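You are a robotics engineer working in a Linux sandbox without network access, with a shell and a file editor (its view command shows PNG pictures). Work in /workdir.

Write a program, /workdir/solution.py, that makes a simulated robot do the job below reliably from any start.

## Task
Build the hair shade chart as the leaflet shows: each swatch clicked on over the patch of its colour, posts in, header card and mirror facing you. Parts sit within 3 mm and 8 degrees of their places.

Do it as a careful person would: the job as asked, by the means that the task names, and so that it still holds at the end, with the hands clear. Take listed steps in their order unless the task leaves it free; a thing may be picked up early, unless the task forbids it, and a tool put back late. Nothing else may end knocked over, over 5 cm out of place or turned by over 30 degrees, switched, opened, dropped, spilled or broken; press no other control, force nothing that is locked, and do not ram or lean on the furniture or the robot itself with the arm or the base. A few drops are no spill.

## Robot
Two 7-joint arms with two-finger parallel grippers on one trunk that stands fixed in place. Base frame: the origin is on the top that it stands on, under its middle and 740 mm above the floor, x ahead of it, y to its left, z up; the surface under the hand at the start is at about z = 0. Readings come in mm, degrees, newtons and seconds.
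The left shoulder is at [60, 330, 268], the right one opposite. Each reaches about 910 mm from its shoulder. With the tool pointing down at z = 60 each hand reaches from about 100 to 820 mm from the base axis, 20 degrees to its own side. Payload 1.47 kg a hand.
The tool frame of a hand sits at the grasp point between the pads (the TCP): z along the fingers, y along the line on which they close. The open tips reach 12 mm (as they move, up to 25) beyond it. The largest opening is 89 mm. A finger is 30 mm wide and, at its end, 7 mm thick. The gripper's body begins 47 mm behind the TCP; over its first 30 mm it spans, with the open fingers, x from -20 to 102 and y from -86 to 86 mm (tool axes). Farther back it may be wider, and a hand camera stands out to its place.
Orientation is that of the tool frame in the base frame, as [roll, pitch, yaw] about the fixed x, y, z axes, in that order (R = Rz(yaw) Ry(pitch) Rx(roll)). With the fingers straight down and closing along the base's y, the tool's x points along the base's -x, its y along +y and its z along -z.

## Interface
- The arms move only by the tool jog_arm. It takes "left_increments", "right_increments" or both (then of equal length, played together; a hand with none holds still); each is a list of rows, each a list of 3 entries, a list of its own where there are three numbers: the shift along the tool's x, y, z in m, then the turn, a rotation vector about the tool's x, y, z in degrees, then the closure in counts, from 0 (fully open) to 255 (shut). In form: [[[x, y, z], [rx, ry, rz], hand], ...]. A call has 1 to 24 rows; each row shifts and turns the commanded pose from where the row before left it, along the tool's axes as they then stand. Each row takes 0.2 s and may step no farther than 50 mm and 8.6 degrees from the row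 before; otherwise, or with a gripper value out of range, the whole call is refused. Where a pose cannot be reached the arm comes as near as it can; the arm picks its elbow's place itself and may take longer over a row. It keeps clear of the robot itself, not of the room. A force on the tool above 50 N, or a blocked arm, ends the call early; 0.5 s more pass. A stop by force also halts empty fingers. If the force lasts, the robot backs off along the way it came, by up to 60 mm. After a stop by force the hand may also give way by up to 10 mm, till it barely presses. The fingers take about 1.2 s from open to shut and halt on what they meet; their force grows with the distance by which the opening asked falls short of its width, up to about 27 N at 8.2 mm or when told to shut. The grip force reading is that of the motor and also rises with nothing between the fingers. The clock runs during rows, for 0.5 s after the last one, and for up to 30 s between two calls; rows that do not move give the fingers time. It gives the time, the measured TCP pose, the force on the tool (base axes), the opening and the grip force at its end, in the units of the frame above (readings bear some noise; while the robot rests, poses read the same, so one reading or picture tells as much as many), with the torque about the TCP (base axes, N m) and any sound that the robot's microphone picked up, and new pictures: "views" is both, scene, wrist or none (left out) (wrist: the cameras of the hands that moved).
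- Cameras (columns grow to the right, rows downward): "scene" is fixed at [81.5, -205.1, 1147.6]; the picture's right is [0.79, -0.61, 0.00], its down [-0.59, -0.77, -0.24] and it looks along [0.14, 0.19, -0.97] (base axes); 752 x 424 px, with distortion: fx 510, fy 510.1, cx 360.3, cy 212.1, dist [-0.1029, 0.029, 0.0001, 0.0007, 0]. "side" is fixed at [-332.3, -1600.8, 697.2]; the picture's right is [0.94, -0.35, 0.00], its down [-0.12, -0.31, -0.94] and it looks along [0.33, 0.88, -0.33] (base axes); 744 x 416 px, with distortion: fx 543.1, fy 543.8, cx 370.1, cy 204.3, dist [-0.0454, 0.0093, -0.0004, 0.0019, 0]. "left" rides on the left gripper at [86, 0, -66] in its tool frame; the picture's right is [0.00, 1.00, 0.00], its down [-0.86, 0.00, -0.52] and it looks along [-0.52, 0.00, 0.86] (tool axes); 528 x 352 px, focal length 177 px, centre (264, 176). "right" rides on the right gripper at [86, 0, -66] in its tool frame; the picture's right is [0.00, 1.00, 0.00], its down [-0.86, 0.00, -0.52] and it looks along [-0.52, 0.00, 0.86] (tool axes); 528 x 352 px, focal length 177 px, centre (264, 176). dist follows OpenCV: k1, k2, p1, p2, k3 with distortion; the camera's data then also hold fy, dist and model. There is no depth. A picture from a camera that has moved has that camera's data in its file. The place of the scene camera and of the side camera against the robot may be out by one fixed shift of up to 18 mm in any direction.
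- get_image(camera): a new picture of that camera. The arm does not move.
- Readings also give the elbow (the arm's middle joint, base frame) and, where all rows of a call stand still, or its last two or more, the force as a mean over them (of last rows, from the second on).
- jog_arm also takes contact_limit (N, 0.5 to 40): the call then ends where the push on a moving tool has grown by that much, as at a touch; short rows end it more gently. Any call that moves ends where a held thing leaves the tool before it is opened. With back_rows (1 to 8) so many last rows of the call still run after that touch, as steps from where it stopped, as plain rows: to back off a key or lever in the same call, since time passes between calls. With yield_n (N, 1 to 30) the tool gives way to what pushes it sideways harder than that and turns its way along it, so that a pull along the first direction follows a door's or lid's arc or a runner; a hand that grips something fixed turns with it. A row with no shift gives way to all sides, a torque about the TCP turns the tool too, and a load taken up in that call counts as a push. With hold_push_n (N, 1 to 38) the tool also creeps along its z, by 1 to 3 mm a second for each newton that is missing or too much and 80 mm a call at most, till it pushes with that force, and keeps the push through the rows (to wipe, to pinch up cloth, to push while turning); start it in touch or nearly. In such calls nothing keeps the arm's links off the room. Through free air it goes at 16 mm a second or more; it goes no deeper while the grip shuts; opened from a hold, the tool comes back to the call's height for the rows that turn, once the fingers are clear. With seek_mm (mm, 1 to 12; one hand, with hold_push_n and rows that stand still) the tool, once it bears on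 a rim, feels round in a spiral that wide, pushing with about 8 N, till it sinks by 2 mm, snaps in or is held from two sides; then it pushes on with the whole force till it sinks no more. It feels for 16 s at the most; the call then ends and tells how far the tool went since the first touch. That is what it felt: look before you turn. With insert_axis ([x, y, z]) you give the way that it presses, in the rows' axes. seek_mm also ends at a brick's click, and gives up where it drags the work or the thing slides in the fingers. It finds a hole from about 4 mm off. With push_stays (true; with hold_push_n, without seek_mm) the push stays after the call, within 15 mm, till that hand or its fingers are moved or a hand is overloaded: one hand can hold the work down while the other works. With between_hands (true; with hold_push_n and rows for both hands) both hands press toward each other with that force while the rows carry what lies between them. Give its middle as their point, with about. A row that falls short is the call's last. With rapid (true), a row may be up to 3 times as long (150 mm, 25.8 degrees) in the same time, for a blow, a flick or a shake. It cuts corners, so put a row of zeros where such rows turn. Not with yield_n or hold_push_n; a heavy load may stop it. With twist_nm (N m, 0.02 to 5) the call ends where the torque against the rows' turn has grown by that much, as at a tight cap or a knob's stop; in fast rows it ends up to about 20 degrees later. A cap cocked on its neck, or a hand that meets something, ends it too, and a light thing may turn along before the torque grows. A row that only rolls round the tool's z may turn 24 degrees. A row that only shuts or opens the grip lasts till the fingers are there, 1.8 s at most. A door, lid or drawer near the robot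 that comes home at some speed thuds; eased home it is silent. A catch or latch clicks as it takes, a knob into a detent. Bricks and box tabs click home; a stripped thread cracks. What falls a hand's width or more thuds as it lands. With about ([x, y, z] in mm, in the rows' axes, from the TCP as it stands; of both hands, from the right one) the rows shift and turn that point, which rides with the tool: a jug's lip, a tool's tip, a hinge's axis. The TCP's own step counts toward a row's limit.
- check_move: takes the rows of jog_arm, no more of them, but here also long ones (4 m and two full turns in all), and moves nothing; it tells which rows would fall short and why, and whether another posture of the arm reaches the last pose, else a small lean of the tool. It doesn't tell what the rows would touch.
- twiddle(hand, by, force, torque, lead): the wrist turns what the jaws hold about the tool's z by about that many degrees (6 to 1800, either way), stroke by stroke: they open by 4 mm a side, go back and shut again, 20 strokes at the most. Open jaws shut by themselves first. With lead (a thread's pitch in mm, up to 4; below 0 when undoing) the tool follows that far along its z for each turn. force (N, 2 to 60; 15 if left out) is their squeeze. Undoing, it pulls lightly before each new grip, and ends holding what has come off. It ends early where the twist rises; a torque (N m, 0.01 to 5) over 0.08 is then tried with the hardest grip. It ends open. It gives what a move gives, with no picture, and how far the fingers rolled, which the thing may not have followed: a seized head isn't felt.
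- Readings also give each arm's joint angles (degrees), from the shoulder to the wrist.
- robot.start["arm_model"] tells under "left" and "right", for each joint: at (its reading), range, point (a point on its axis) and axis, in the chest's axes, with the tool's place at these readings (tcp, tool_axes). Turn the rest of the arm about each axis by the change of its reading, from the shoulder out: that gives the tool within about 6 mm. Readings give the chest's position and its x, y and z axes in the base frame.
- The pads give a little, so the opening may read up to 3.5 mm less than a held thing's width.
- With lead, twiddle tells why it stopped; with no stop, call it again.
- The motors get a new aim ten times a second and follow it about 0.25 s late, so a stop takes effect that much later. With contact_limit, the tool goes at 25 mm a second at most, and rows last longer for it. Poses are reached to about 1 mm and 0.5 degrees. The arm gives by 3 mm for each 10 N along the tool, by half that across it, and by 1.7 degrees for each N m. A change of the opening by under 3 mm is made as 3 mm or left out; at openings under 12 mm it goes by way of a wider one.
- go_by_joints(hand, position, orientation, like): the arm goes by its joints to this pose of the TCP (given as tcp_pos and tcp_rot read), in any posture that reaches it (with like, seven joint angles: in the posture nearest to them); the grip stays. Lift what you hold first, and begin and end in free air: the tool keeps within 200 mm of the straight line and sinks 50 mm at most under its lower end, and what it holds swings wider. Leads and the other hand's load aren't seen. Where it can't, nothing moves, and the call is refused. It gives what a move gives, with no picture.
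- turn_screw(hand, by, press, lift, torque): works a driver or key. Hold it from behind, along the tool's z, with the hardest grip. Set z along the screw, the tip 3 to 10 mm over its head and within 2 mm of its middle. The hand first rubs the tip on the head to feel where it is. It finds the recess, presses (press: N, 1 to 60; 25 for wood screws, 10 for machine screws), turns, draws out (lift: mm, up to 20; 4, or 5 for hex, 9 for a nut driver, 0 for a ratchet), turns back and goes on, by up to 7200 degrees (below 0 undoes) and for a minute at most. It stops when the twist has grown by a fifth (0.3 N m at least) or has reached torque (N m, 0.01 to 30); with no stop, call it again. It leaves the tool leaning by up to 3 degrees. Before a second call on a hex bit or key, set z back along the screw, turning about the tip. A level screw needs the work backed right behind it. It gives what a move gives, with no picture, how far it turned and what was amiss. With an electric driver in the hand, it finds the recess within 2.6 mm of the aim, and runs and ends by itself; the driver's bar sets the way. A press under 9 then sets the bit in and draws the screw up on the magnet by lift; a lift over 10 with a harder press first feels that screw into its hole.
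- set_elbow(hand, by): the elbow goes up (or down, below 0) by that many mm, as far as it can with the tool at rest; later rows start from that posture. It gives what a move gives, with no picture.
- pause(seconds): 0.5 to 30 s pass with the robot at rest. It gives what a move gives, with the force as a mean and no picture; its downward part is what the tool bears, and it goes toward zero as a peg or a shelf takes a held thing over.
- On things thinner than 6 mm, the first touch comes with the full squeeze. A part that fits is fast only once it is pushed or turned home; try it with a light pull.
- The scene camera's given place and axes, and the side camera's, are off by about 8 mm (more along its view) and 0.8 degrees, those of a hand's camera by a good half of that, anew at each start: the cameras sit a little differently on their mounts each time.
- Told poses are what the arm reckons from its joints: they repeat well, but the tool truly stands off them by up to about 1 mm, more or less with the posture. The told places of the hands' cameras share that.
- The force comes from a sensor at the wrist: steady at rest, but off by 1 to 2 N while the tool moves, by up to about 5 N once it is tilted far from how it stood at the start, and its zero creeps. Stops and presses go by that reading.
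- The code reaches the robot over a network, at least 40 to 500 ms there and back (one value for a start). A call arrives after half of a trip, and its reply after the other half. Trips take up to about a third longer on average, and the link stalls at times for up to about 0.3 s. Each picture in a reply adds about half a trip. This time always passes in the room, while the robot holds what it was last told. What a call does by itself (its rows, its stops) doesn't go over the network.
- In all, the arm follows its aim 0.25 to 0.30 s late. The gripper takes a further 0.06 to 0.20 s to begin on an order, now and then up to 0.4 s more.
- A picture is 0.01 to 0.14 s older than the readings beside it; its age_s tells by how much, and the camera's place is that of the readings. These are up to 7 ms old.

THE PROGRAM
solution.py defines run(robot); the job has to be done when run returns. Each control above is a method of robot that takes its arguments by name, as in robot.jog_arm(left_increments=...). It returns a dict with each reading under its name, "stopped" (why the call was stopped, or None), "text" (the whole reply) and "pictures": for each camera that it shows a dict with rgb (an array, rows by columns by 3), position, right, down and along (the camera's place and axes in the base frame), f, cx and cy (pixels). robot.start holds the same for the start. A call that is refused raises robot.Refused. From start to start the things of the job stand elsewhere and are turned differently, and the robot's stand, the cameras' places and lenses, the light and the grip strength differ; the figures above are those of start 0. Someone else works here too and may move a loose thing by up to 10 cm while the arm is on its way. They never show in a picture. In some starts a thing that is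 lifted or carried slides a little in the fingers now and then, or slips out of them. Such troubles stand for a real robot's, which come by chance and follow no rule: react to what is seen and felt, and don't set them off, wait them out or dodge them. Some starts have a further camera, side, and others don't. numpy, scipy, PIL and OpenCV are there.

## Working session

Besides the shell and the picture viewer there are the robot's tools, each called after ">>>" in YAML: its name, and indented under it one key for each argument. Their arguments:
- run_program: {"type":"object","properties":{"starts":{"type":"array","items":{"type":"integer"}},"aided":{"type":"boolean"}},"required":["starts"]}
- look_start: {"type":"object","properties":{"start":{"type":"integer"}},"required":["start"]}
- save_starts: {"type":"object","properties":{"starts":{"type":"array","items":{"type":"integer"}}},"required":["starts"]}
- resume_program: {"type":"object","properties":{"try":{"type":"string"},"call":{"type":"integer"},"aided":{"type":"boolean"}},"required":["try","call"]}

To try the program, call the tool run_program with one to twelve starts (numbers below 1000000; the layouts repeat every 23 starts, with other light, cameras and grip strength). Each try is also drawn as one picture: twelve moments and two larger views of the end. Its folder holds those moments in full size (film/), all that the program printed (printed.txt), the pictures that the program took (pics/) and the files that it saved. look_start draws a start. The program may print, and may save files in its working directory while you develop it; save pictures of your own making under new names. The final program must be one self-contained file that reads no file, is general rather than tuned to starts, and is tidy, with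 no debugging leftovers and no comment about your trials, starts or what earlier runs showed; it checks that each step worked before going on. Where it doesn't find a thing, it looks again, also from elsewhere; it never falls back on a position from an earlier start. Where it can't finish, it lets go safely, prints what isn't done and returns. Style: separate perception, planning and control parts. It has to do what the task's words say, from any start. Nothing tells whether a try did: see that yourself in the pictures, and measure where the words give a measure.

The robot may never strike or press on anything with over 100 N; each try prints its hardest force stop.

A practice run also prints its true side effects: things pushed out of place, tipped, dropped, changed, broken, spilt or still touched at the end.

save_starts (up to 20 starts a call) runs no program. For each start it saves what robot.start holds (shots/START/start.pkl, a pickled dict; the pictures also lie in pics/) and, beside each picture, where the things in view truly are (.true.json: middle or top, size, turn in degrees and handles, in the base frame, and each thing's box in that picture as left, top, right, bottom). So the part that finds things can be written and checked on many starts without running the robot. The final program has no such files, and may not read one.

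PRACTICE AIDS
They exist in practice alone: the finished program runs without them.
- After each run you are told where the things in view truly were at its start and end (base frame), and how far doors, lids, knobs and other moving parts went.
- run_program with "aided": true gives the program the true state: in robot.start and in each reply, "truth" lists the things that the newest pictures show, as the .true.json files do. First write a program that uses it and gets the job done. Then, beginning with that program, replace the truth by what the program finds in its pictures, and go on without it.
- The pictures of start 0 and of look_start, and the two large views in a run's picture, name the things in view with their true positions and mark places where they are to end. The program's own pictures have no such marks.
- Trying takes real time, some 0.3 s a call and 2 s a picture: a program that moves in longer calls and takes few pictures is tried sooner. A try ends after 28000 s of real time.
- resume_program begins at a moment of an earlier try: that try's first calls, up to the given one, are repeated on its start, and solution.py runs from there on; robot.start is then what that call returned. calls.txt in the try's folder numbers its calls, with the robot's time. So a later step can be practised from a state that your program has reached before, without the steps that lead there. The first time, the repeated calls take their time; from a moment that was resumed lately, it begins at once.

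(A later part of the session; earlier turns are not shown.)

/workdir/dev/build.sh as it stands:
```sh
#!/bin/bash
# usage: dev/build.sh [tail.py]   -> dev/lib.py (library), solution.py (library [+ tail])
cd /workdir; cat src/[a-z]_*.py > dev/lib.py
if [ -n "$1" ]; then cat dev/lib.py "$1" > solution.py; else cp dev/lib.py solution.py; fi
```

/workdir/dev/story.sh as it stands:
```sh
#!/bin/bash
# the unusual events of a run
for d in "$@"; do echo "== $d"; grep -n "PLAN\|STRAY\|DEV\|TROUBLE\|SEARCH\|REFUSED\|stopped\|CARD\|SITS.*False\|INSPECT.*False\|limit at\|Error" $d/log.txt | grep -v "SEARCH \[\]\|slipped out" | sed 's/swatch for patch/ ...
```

```bash
cd /workdir && cat src/j_job.py; cat dev/tail_log.py
```

```text
class Fitter:
    """Picks parts up and fits them to the board."""

    TOUCH = 5.0  # the force in N that counts as meeting something

    def __init__(self, rig, world, lookout):
        self.rig, self.planner, self.world, self.lookout = rig, rig.planner, world, lookout
        self.hand = self.part = self.grip = None  # the hand at work, if any, and what it is after
        self.held = None  # the part's pose in the tool frame

    # ---- handling

    def approach(self, part, transfer):
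        """Bring the fingers down to a part; tells whether things stood as the plan has them."""
        hand, grip = self.rig.hands[transfer.arm], transfer.grip
        hand.set_opening(grip.opening)
        self.rig.bring(hand.arm, *transfer.pick.postures[::2], room=100)
        if not part.fitted and not self.lookout.confirm(part, hand.picture()):
            return False
        self.hand, self.part, self.grip, self.held, self.rig.sounds = hand, part, grip, inverse(grip.tool), ''
        part.pose = part.pose @ grip.skew
        hand.move(grip.hover(part.pose))
        goal = grip.hover(part.pose, 0 if grip.width else 4)
        arrived = hand.feel(goal, contact_limit=self.TOUCH) or (part.fallen and alike(hand.pose, goal, 4, 5))
        if self.lookout.leaflet_moved():
            self.let_go()
            self.lookout.locate_leaflet()
            return False
        if not arrived:
            raise Trouble(f'the fingers met something on their way to the {part.name}')
        return True

    def lift(self):
        hand, part = self.hand, self.part
        hand.set_opening(0)
        if abs(hand.arm.opening - self.grip.width) > self.grip.tolerance:
            raise Trouble(f'the fingers did not close on the {part.name}')
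        self.world.things.remove(part)
        hand.arm.load = load_of(part.solid, self.held)
        self.bring_part(shift(z=LIFTS[part.solid]) @ hand.aim @ self.held, stride=15)

    def holds(self):
        return self.hand.arm.load is not None and self.hand.arm.opening > 0.6 * self.grip.width

    def listen(self):
        self.part.clicked = self.rig.sounds.rfind('snap') > self.rig.sounds.rfind('pop')

    def check_hold(self):
        self.part.pose = self.hand.pose @ self.held
        self.listen()
        if not self.holds():
            raise Trouble(f'the {self.part.name} slipped out')

    def bring_part(self, pose, **options):
        """Move the held part straight to a pose; tells whether it got there untouched."""
        arrived = self.hand.feel(pose @ inverse(self.held), **options)
        self.check_hold()
        return arrived

    def set_down(self):
        """Lower the held part until it rests on something."""
        pose = self.hand.aim @ self.held
        self.bring_part(shift(z=-2 - carry(pose, self.part.solid.corners)[:, 2].min()) @ pose, contact_limit=3)

    def let_go(self):
        """Open the fingers and back away from the part."""
        hand, part, grip = self.hand, self.part, self.grip
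        hand.set_opening(max(grip.release, hand.arm.opening))
        if part not in self.world.things:
            self.world.things.append(part)
        hand.arm.load = self.hand = None
        hand.feel(shift(*(grip.hover(part.pose) - grip.hover(part.pose, 0))[:3, 3]) @ hand.aim)
        self.listen()

    def give_up(self, transfer):
        """After a trouble, put back what the hand holds and get it clear."""
        if self.hand:
            self.part.pose = self.hand.pose @ self.held
            with suppress(Trouble):
                self.check_hold()
                self.bring_part(shift(z=max(0, transfer.goal[2, 3] + LIFTS[self.part.solid] - self.part.pose[2, 3])) @ self.part.pose)
                self.rig.bring(transfer.arm, *transfer.pick.postures[::-2])
            with suppress(Trouble):
                self.check_hold()
                self.set_down()
            self.let_go()

    def drag(self, goal):
        """Press on the part with the fingertips and draw it along."""
        hand, part, start = self.hand, self.part, self.part.pose
        hand.feel(shift(z=-9) @ hand.aim, stride=2, contact_limit=3)
        hand.push(5, np.tile(np.r_[(goal - start)[:3, 3] @ hand.aim[:3, :3], 0, 0, 0] / 20, (20, 1)))
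        part.pose = hand.pose @ self.held
        self.let_go()
        self.lookout.search([part])
        if alike(part.pose, start, 5, 5):
            raise Trouble(f'the {part.name} did not follow the fingers')

    # ---- sighting

    def post_watcher(self):
        """Bring the free hand to where its camera sees the held part from the side; None if it cannot get there."""
        busy, part = self.hand.arm, self.part
        arm, closing = self.planner.other(busy), self.hand.pose[:3, 1]
        spots = carry(part.pose, part.solid.corners * [1, 1, 0.5])
        views = self.planner.viewpoints_on(spots, [arm], (200, 270, 340), (45, 60))

        def merit(view):
            sight = view.camera[:3, 3] - part.pose[:3, 3]
            return abs(unit(sight) @ closing) - np.linalg.norm(sight) / 800

        self.rig.hands[arm].set_opening(OPEN)
        for view in sorted(views, key=merit, reverse=True):
            room = self.planner.room(busy, [busy.posture], [view.posture]).min()
            if room > 45 and self.rig.travel(arm, view.posture):
                return self.rig.hands[arm]
        return None

    def sight(self, watcher=None):
        """Measure how the held part stands to the board; tells whether it showed well."""
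        part, pictures = self.part, [hand.picture() for hand in (self.hand, watcher) if hand]
        tool = [register(self.world, picture, part) for picture in pictures][0] @ self.hand.pose
        pose, met = fit_in_hand(part.solid, tool @ inverse(self.grip.tool), tool, pictures)
        if met > 0.5:
            part.pose, self.held = pose, inverse(self.hand.pose) @ pose
        return met > 0.6

    def allow_for_slide(self, goal):
        """Go above the goal in a posture that suits the way the part has come to sit in the fingers."""
        arm, self.grip = self.hand.arm, copy(self.grip)
        self.grip.tool, arm.load = inverse(self.held), load_of(self.part.solid, self.held)
        place = Errand(self.planner, self.part).reach(arm, self.grip, goal, self.grip.release)
        if place is None:
            raise Trouble(f'the {self.part.name} has slid too far in the fingers')
        self.rig.bring(arm, *place.postures[::-2])
        self.check_hold()

    # ---- fitting

    def insert(self, goal, attempt):
        """Sight the part above its goal and make attempts, the later ones a little to the side.

        A swatch is first sighted by its own hand's camera alone.
        """
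        if self.part.solid is SWATCH and self.sight() and attempt(goal):
            return
        watcher = None
        for aside in ((0, 0), (0, 0), *circle(1.5, 4)):
            self.bring_part(shift(z=LIFTS[self.part.solid]) @ goal)
            watcher = watcher or self.post_watcher()
            self.sight(watcher)
            if not alike(self.held, inverse(self.grip.tool), 20, 8):
                self.allow_for_slide(goal)
                watcher = self.post_watcher()
                self.sight(watcher)
            if attempt(goal @ shift(*aside)):
                return
        raise Trouble(f'the {self.part.name} did not go into its place')

    def click_on(self, goal):
        """Lower a swatch onto its peg, feeling for it if need be, and press it home; tells whether it went on."""
        def height():
            self.check_hold()
            return self.part.pose[2, 3] - goal[2, 3]

        self.bring_part(shift(z=PEG_HEIGHT + 2) @ goal, contact_limit=self.TOUCH)
        self.bring_part(shift(z=-1) @ goal, stride=2, contact_limit=self.TOUCH)
        if height() > PEG_HEIGHT / 2:
            self.hand.press(24, seek_mm=4)
        if height() < PEG_HEIGHT / 2 and not self.part.clicked:
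            self.hand.press(24)
        return height() < 1.5 or self.part.clicked

    def press_home(self):
        """Press with the shut fingers on a swatch that sits on its peg but was not heard to click."""
        pressed = abs(self.hand.press(30)) > 22
        self.let_go()
        self.part.clicked = pressed

    def plug_in(self, goal):
        """Lower the foot of a post or of the mirror into its socket; tells whether it went in."""
        self.bring_part(shift(z=BOARD_TOP - SOCKET_FLOOR + 6) @ goal, contact_limit=self.TOUCH)
        self.bring_part(shift(z=-2) @ goal, stride=3, contact_limit=8)
        return self.part.pose[2, 3] < goal[2, 3] + 4

    def lead_in(self, mouth, watcher):
        """Lead the card into the tops of the grooves, one corner after the other; tells whether it went freely."""
        def tipped(along, height, angle):
            return mouth @ shift(along - 108, 0, height) @ turn(y=-angle) @ shift(108)

        for height in (10, 5):
            self.bring_part(tipped(2.5, height, 4), stride=10)
            self.sight(watcher)
        unloaded = self.hand.reading('wrist_torque')
        for step in ((2.5, -4, 4), (2.5, -9, 4), (-3, -9, 4), (-3, -9, 1.2), (-3, -9, 0), (0, -12, 0), (0, -18, 0)):
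            self.bring_part(tipped(*step), stride=4, contact_limit=3)
            if np.linalg.norm(self.hand.reading('wrist_torque') - unloaded) > 0.17:
                self.bring_part(shift(z=mouth[2, 3] + 20 - self.part.pose[2, 3]) @ self.part.pose, stride=10)
                return False
        return True

    def slide_in(self, goal):
        """Bring the card down between the posts."""
        watcher = self.post_watcher()
        if not watcher:
            raise Trouble('no camera can be brought to face the header card')
        if not any(self.lead_in(goal @ shift(z=POST_HEIGHT - GROOVE_FLOOR), watcher) for _ in range(4)):
            raise Trouble('the header card did not go into the grooves')
        self.bring_part(shift(z=3) @ goal, stride=4, contact_limit=8)
        self.bring_part(shift(z=-1) @ goal, stride=2, contact_limit=2)

    def deliver(self, transfer, final):
        """Carry the held part to the goal of a transfer, leave it there and see how it stands."""
        part, upright = self.part, not self.part.fallen
        self.lift()
        self.rig.bring(transfer.arm, *transfer.place.postures[::-2])
        self.check_hold()
        if not final:
            self.set_down()
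        elif part.solid is CARD:
            self.slide_in(transfer.goal)
        else:
            self.insert(transfer.goal, self.click_on if part.solid is SWATCH else self.plug_in)
        part.pose = transfer.goal
        self.let_go()
        if final and part.solid is not CARD:
            picture = self.rig.hands[transfer.arm].picture()
            register(self.world, picture)
            if not sits(self.world, part, [picture]):
                raise Trouble(f'the {part.name} does not sit in its place')
        elif not final and not upright:
            self.lookout.search([part])

    def carry_out(self, part, transfer, goals):
        if not self.approach(part, transfer):
            return
        if part.fitted:
            self.press_home()
        elif transfer.grip.width:
            self.deliver(transfer, any(transfer.goal is goal for goal in goals))
        else:
            self.drag(transfer.goal)

    def fit(self, part, goals):
        """Bring a part to one of its goal poses, trying again after each trouble."""
        failed = []
        self.lookout.search([part] if part not in self.world.things else [])
        for _ in range(16):
            if part not in self.world.things:
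                raise Trouble(f'the {part.name} is lost')
            for goal in goals:
                if alike(part.pose, goal, *((8, 15) if part.clicked else (3, 6))):
                    part.pose, part.fitted = goal, True
            if part.fitted and (part.clicked or part.solid is not SWATCH):
                return
            transfer = Errand(self.planner, part, failed).plan(goals)
            if transfer is None:
                raise Trouble(f'no hand can bring the {part.name} to its place')
            try:
                self.carry_out(part, transfer, goals)
            except Trouble:
                failed.append((transfer.arm, transfer.grip))
                self.give_up(transfer)
                self.lookout.search([part])
        raise Trouble(f'the {part.name} could not be fitted')


# =============================================================================
# The job
# =============================================================================


def list_steps(world, pictures):
    """Each part with the poses in which it may end, in the leaflet's order."""
    board = world.board.pose
    swatches, posts, cards, mirrors = ([thing for thing in world.things if thing.solid is solid]
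                                       for solid in (SWATCH, POST, CARD, MIRROR))
    patches = np.array([colour_at(carry(board, PATCH_SPOTS + [*patch, 0]), pictures) for patch in PATCHES])
    pegs = pair_colours(np.array([swatch.colour for swatch in swatches]), patches)
    steps = []
    for peg, swatch in sorted(zip(pegs, swatches), key=lambda pair: pair[0]):
        swatch.name = f'swatch for patch {peg + 1}'
        steps.append((swatch, [board @ shift(*PEGS[peg], BOARD_TOP)]))
    posts.sort(key=lambda post: carry(inverse(board), post.pose[:3, 3])[0])
    steps += [(post, [board @ shift(*socket, SOCKET_FLOOR) @ turn(z=yaw) for yaw in (0, 180)])
              for post, socket in zip(posts, POST_SOCKETS)]
    steps += [(card, [board @ CARD_SEAT]) for card in cards]
    return steps + [(mirror, [board @ shift(*MIRROR_SOCKET, SOCKET_FLOOR)]) for mirror in mirrors]


def build(fitter, steps):
    """Fit the parts that are not yet in their places, going on past those that fail; look them over, and mend once."""
    parts = [part for part, _ in steps]
    for _ in range(2):
        for part, goals in steps:
            posts_in = sum(other.fitted for other in parts if other.solid is POST) == len(POST_SOCKETS)
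            if not part.fitted and (posts_in or part.solid is not CARD):
                try:
                    fitter.fit(part, goals)
                except Trouble as trouble:
                    print(f'Trouble: {trouble}.')
        if any(part.fitted for part in parts):
            fitter.lookout.inspect([part for part in parts if part.fitted])
        if all(part.fitted for part in parts):
            return


def run(robot):
    world = World()
    rig = Rig(robot, world)
    lookout = Lookout(rig, world)
    fitter = Fitter(rig, world, lookout)
    try:
        steps = list_steps(world, lookout.survey())
        for stage in ((SWATCH,), (SWATCH, POST), (SWATCH, POST, CARD, MIRROR)):
            build(fitter, [(part, goals) for part, goals in steps if part.solid in stage])
    except Trouble as trouble:
        print(f'Not done: {trouble}.')
        return
    left = [part.name for part, _ in steps if not part.fitted]
    left += [f'a {KINDS[solid][0]} that was not found' for solid, count in PART_COUNTS.items()
             for _ in range(count - sum(part.solid is solid for part, _ in steps))]
    print(f'Not fitted: {", ".join(left)}.' if left else 'The chart is built.')


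# ---------------------------------------------------------------- development log (not part of the final program)
import pickle, re, time, traceback
np.set_printoptions(suppress=True, precision=1, linewidth=220)
_LOG = open('log.txt', 'w'); _PICS = []; _N = [0]
def _note(*a): print(*a, file=_LOG, flush=True)
def _p(T): return f'{T[:3, 3]} h{heading(T):.1f} t{np.degrees(np.arccos(min(1, abs(T[2, 2])))):.1f}'
def _wrap(owner, name, after=None, before=None):
    f = getattr(owner, name) if not isinstance(owner, dict) else owner[name]
    def g(*a, **k):
        if before: before(*a, **k)
        r = f(*a, **k)
        if after: after(r, *a, **k)
        return r
    if isinstance(owner, dict): owner[name] = g
    else: setattr(owner, name, g)
def _call(r, rig, name, **k):
    _N[0] += 1
    s = k.get('hand') or ('left' if 'left_increments' in k else 'right')
    extra = {a: v for a, v in r.items() if not re.match('truth|left joints|right joints|left_|right_|chest|clock|pictures|text|stopped|head', a)}
    opt = {a: v for a, v in k.items() if a in ('contact_limit', 'hold_push_n', 'seek_mm')}
    _note(f"  #{_N[0]} {r['clock']:.0f}s {name[:2]} {s[0]}", np.array(r[s + '_tcp_pos']), 'F', np.array(r[s + '_force']), 'T', np.array(r[s + '_wrist_torque']).round(2).tolist(), 'w', r[s + '_gripper_width'], opt or '',
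          (np.array(r[s + '_joint angles']) - k['like']).round() if 'like' in k and np.abs(np.array(r[s + '_joint angles']) - k['like']).max() > 8 else '', re.sub(r'stopped in (row \d+) \(\w+ hand\)', r'\1', r['stopped'] or '')[:70], str(extra).replace('tool went since the first touch', '')[:150] if extra else '')
_wrap(Rig, 'call', _call)
_rc = Rig.call
def _rc2(rig, name, **k):
    try: return _rc(rig, name, **k)
    except rig.robot.Refused as e:
        arm = [a for a in rig.hands if a.side == k.get('hand')]
        _note('REFUSED', e, np.array(k.get('position')), *[(a.posture, np.array(k['like']), rig.planner.clearance(a, np.linspace(a.posture, k['like'], 7), a.opening)) for a in arm]); raise
Rig.call = _rc2
def _pic(r, hand):
    _N[0] += 1; _note(f'  #{_N[0]} picture {len(_PICS) - 1} {hand.side}', r.eye)
_wrap(Hand, 'picture', _pic)
_wrap(Rig, 'overview', lambda r, rig: (_N.__setitem__(0, _N[0] + 1), _note(f'  #{_N[0]} picture {len(_PICS) - 1} scene')))
_wrap(Picture, '__init__', None, lambda self, *a: _PICS.append(a))
_wrap(Trouble, '__init__', None, lambda self, *a: _note('TROUBLE', *a))
_G = globals()
_wrap(_G, 'sameness', lambda r, *a: _note('   sameness', round(r, 2)))
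_wrap(_G, 'find_large', lambda r, *a: _note('LARGE', r is not None and _p(r)))
_wrap(_G, 'calibrate', lambda r, *a: _note('calib', untwist(r[0]).round(2).tolist(), _p(r[1]), round(r[2], 2)))
_wrap(_G, 'register', lambda r, w, *a: _note('   board offset', untwist(inverse(w.board.pose) @ r @ w.board.pose)))
_wrap(_G, 'fit_in_hand', lambda r, solid, pose, tool, pics: (_DEPTH.__setitem__(0, 0), _note('   in hand', len(pics), untwist(inverse(tool @ shift(z=15)) @ r[0] @ inverse(pose) @ tool @ shift(z=15)), round(r[1], 2), _true(solid, r[0]))), lambda *a: _DEPTH.__setitem__(0, 1))
_TRUTH = []
def _true(solid, pose):
    c = carry(pose, {SWATCH: (0, -24.5, 9), POST: (0, 0, 52), MIRROR: (0, 5.5, 47), CARD: (0, 0, 42.5)}[solid])
    key = {SWATCH: 'swatch', POST: 'post', MIRROR: 'mirror', CARD: 'card'}[solid]
    near = sorted([t for t in _TRUTH if key in t['name']], key=lambda t: np.linalg.norm(c - t['centre']))[:1]
    return ''.join(f"TRUE-EST {np.array(t['centre']) - c} {(t['yaw'] - heading(pose) + 90) % 180 - 90:.1f}" for t in near)
_wrap(_G, 'find_parts', lambda r, *a: _note('parts', [(t.name, _p(t.pose)) for t in r]))
_wrap(_G, 'find_clutter', lambda r, *a: _note('clutter', [(t.solid.low[:2], t.solid.high[:2]) for t in r]))
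_DEPTH = [0]
def _ref(r, solid, pose, pictures, *a, **k):
    if len(pictures) <= 3 and solid is not BOARD and not _DEPTH[0]: _note('     fit', untwist(inverse(pose) @ r[0]), round(r[1], 2))
_wrap(_G, 'refine', _ref)
_wrap(_G, 'find_parts', lambda *a: _DEPTH.__setitem__(0, 0), lambda *a: _DEPTH.__setitem__(0, 1))
_wrap(_G, 'find_stray', lambda r, w, pics, part, around: (_DEPTH.__setitem__(0, 0), _note('STRAY', part.name, _p(r[0]), r[0][2, :3].round(2).tolist(), round(r[1], 2), _true(part.solid, r[0]))), lambda *a: _DEPTH.__setitem__(0, 1))
for _n in ('find_racked_card', 'find_dropped_card'): _wrap(_G, _n, lambda r, *a: (_DEPTH.__setitem__(0, 0), _note('CARD', r is not None and _p(r))), lambda *a: _DEPTH.__setitem__(0, 1))
_WORLDS = []
def _plan(r, e, goals):
    if r is None or e.part.fallen:
        names = {SWATCH: 'SWATCH', POST: 'POST', MIRROR: 'MIRROR', CARD: 'CARD', BOARD: 'BOARD', RACK: 'RACK', LEAFLET: 'LEAFLET'}
        pack = lambda t: (t.name, names.get(t.solid) or t.solid.corners, t.pose, t.colour, t.fitted)
        _WORLDS.append(dict(lost=pack(e.part), things=[pack(t) for t in e.world.besides(e.part)], outline=e.world.outline, goals=goals, planned=r is not None))
        pickle.dump(_WORLDS, open('worlds.pkl', 'wb'))
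    _note('PLAN', e.part.name, _p(e.part.pose), *(['NONE'] if r is None else [r.arm.side, 'grip', r.grip.width, 'lean', *[int(np.degrees(np.arccos(-(p @ r.grip.tool)[2, 2].clip(-1, 1)))) for p in (e.part.pose, r.goal)], 'DRAG' if not r.grip.width else 'SKEW' if np.trace(r.grip.skew) < 3.999 else '' if r.grip in GRIPS[e.part.solid] else 'TAIL', f'cost {r.cost:.1f} = g{r.grip.cost:.1f} p{r.pick.cost:.1f} q{r.place.cost:.1f} ->', _p(r.goal)]))
_wrap(Errand, 'plan', _plan)
_wrap(Lookout, 'search', None, lambda self, lost: _note('SEARCH', [t.name for t in lost]))
_wrap(_G, 'sits', lambda r, w, part, pics: _note('SITS' if len(pics) == 1 else 'INSPECT', part.name, r))
_run = run
def run(robot):
    gi = robot.get_image
    def get_image(**k):
        r = gi(**k); t = r.get('truth') or []
        _TRUTH[:] = t['things'] if isinstance(t, dict) else t
        return r
    robot.get_image = get_image
    t = time.process_time()
    try:
        _run(robot)
    except Exception:
        _note(traceback.format_exc()); print(traceback.format_exc()[-300:])
    finally:
        _note('cpu', time.process_time() - t)
        pickle.dump(_PICS, open('pictures.pkl', 'wb'))
```

```bash
cd /workdir && W=170 dev/story.sh runs/035_start101 | head -70; ls -d runs/035_*
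```

```text
== runs/035_start101
50:CARD [414.2 458.8   4.1] h-90.1 t0.6
95:DEV DROP sw 1
101:SEARCH ['sw 1']
112:STRAY sw 1 [414.5 456.6  48.1] h102.6 t88.3 [0.99, -0.14, -0.03] 0.98 
125:STRAY sw 1 [314.6 300.3   3.3] h-95.6 t16.0 [0.28, 0.01, 0.96] 0.73 
126:PLAN sw 1 [314.6 300.3   3.3] h-95.6 t16.0 left grip 26 lean 25 8 TAIL c29.8 -> [555.  368.4   0.1] h-95.6 t0.0
142:SEARCH ['sw 1']
153:STRAY sw 1 [554.8 368.7   0. ] h-95.5 t0.0 [0.0, 0.0, 1.0] 0.9 
198:DEV DROP sw 2
204:SEARCH ['sw 2']
215:STRAY sw 2 [323.  163.9  18.1] h-102.1 t0.5 [0.0, 0.01, 1.0] 0.92 
225:STRAY sw 2 [322.9 164.   18.1] h-101.8 t0.3 [-0.0, 0.0, 1.0] 0.92 
226:PLAN sw 2 [322.9 164.   18.1] h-101.8 t0.3 right grip 26 lean 0 0 TAIL c18.7 -> [104.6  95.8   0. ] h-101.8 t0.0
242:SEARCH ['sw 2']
257:STRAY sw 2 [105.3  97.2   0. ] h-101.7 t0.0 [0.0, 0.0, 1.0] 0.8 
302:DEV DROP sw 5
308:SEARCH ['sw 5']
320:STRAY sw 5 [225.9 268.5  18.2] h-81.7 t3.2 [-0.04, -0.04, 1.0] 0.65 
332:STRAY sw 5 [226.4 268.9  18. ] h-77.0 t3.1 [-0.05, 0.0, 1.0] 0.74 
333:PLAN sw 5 [226.4 268.9  18. ] h-77.0 t3.1 right grip 26 lean 3 0 TAIL c18.9 -> [104.4 106.3   0.1] h-77.0 t0.0
349:SEARCH ['sw 5']
362:STRAY sw 5 [104.  106.8   0. ] h-76.5 t0.0 [0.0, 0.0, 1.0] 0.81 
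388:PLAN sw 6 [216.8 300.    0. ] h-142.0 t0.0 right grip 0 lean 0 0 DRAG c1.6 -> [237.8 350.8   0. ] h-142.0 t0.0
402:SEARCH ['sw 6']
414:STRAY sw 6 [238.6 350.4   0. ] h-142.1 t0.0 [0.0, 0.0, 1.0] 0.84 
433:DEV DROP sw 6
439:SEARCH ['sw 6']
452:STRAY sw 6 [384.8  34.4  35.4] h-90.2 t60.2 [-0.87, 0.0, -0.5] 0.96 
462:STRAY sw 6 [234.8 187.1  42.5] h11.0 t6.6 [0.06, -0.1, -0.99] 0.56 
502:STRAY sw 6 [235.  186.9  44.1] h10.3 t2.5 [0.01, -0.04, -1.0] 0.62 
515:STRAY sw 6 [225.9 199.   30.8] h-118.0 t88.9 [1.0, 0.02, 0.02] 0.61 
516:TROUBLE the sw 6 is lost
533:SEARCH ['sw 6']
544:STRAY sw 6 [232.4 200.3  30.8] h-91.1 t89.3 [1.0, 0.0, 0.01] 0.83 
554:STRAY sw 6 [232.4 200.3  30.8] h-86.3 t89.3 [1.0, 0.0, 0.01] 0.85 
555:PLAN sw 6 [232.4 200.3  30.8] h-86.3 t89.3 right grip 18 lean 25 55 TAIL c64.4 -> [-34.6 122.1  15.1] h3.7 t90.0
572:SEARCH ['sw 6']
584:STRAY sw 6 [-31.9 122.1  12.3] h4.3 t89.9 [0.02, -1.0, 0.0] 0.89 
596:STRAY sw 6 [-31.9 122.3  12.7] h4.0 t89.9 [0.0, -1.0, 0.0] 0.84 
597:PLAN sw 6 [-31.9 122.3  12.7] h4.0 t89.9 right grip 26 lean 25 29 TAIL c20.2 -> [65.7 99.8  7.5] h94.0 t35.0
624:SEARCH ['sw 6']
636:STRAY sw 6 [63.6 99.   0. ] h93.8 t0.0 [0.0, 0.0, 1.0] 0.88 
runs/035_start101
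runs/035_start102
runs/035_start106
runs/035_start111
```

```bash
cd /workdir && dev/build.sh dev/tail_log.py && python3 -c "import ast;ast.parse(open('solution.py').read())" && cat dev/ends.py dev/tail_carddrop.py
```

```text
from tlib import *
import lib, re, os
def world_of(d):
    """the finished chart of a logged run, from its log"""
    L=open(d+'/log.txt').read()
    m=re.search(r'PLAN header card.*-> \[([^\]]*)\] h([-\d.]+)',L)
    if not m: return None
    x,y,z=map(float,m[1].split()); b=flat(x,y,float(m[2]))@shift(0,-100)
    w=World(); w.board=Thing('board',BOARD,b); w.things=[w.board]; w.floor=0
    purple=None
    w.things+=[Thing(f'sw{i}',SWATCH,b@shift(*p,BOARD_TOP),fitted=True) for i,p in enumerate(PEGS)]
    w.things+=[Thing('post',POST,b@shift(*p,SOCKET_FLOOR),fitted=True) for p in POST_SOCKETS]
    w.things+=[Thing('card',CARD,b@CARD_SEAT,fitted=True),Thing('mirror',MIRROR,b@shift(*MIRROR_SOCKET,SOCKET_FLOOR),fitted=True)]
    return w,L
def inspections(pattern):
    for d in sorted(glob.glob(f'/workdir/runs/{pattern}')):
        if not os.path.exists(d+'/pictures.pkl') or not os.path.exists(d+'/log.txt'): continue
        r=world_of(d)
        if not r: continue
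        w,L=r; A=None; pics=[]; last=''; k=0
        for line in L.split('\n'):
            m=re.search(r'picture (\d+) (left|right)',line)
            if m: pics.append(int(m[1]))
            if line.startswith('INSPECT swatch for patch 1'):
                A=A or pickle.load(open(d+'/pictures.pkl','rb'))
                yield dict(id=d.split('/')[-1]+f'.{k}',world=w,args=[A[i] for i in pics[-3:]],all=A,log=L,n=pics[-3:]); k+=1
def pics_of(w,args):
    P=[Picture(*a) for a in args]
    for p in P: register(w,p)
    return P


# ---- dev: drop the card above its goal or on its way, take pictures and stop
class _Stop(BaseException): pass
_lift = Fitter.lift; _LAST = [None]
_wrap(Errand, 'plan', lambda r, *a: _LAST.__setitem__(0, r))
def _lift2(self):
    _lift(self)
    part, hand, transfer = self.part, self.hand, _LAST[0]
    if part.solid is not CARD: return
    chance = np.random.default_rng(int(abs(self.rig.robot.start['left_tcp_pos'][0]) * 10))
    self.rig.bring(transfer.arm, *transfer.place.postures[::-2])
    hand.feel(shift(*chance.normal(size=2) * chance.choice((1, 3, 8)), chance.choice((0, 10))) @ hand.aim)
    _note('DEV DROP', part.name, _p(hand.pose @ self.held))
    hand.set_opening(14); hand.jog(np.zeros((4, 6))); hand.set_opening(0)
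    self.part.pose = hand.pose @ self.held
    self.let_go()
    w = self.world; w.things.remove(part); w.floor = POST_HEIGHT + 25
    n = len(_PICS)
    P = self.lookout.look_around(carry(part.pose, CARD.middle), 90, (280, 350))
    P += self.lookout.look_at(carry(w.board.pose @ CARD_SEAT, CARD.corners), 3, distances=(300, 380), slants=(35, 50))
    P += self.lookout.scan()
    names = {SWATCH: 'SWATCH', POST: 'POST', MIRROR: 'MIRROR', CARD: 'CARD', BOARD: 'BOARD', RACK: 'RACK', LEAFLET: 'LEAFLET'}
    pack = lambda t: (t.name, names.get(t.solid) or t.solid.corners, t.pose, t.colour, t.fitted)
    pickle.dump(dict(lost=pack(part), things=[pack(t) for t in w.things], outline=w.outline, first=n, truth=list(_TRUTH)), open('drop.pkl', 'wb'))
    raise Trouble('DEV STOP')
Fitter.lift = _lift2
_build = build
def build(fitter, steps):
    for part, goals in steps:
        if part.solid is CARD:
            fitter.carry_out(part, Errand(fitter.planner, part).plan(goals), goals)
        fitter.fit(part, goals)
```

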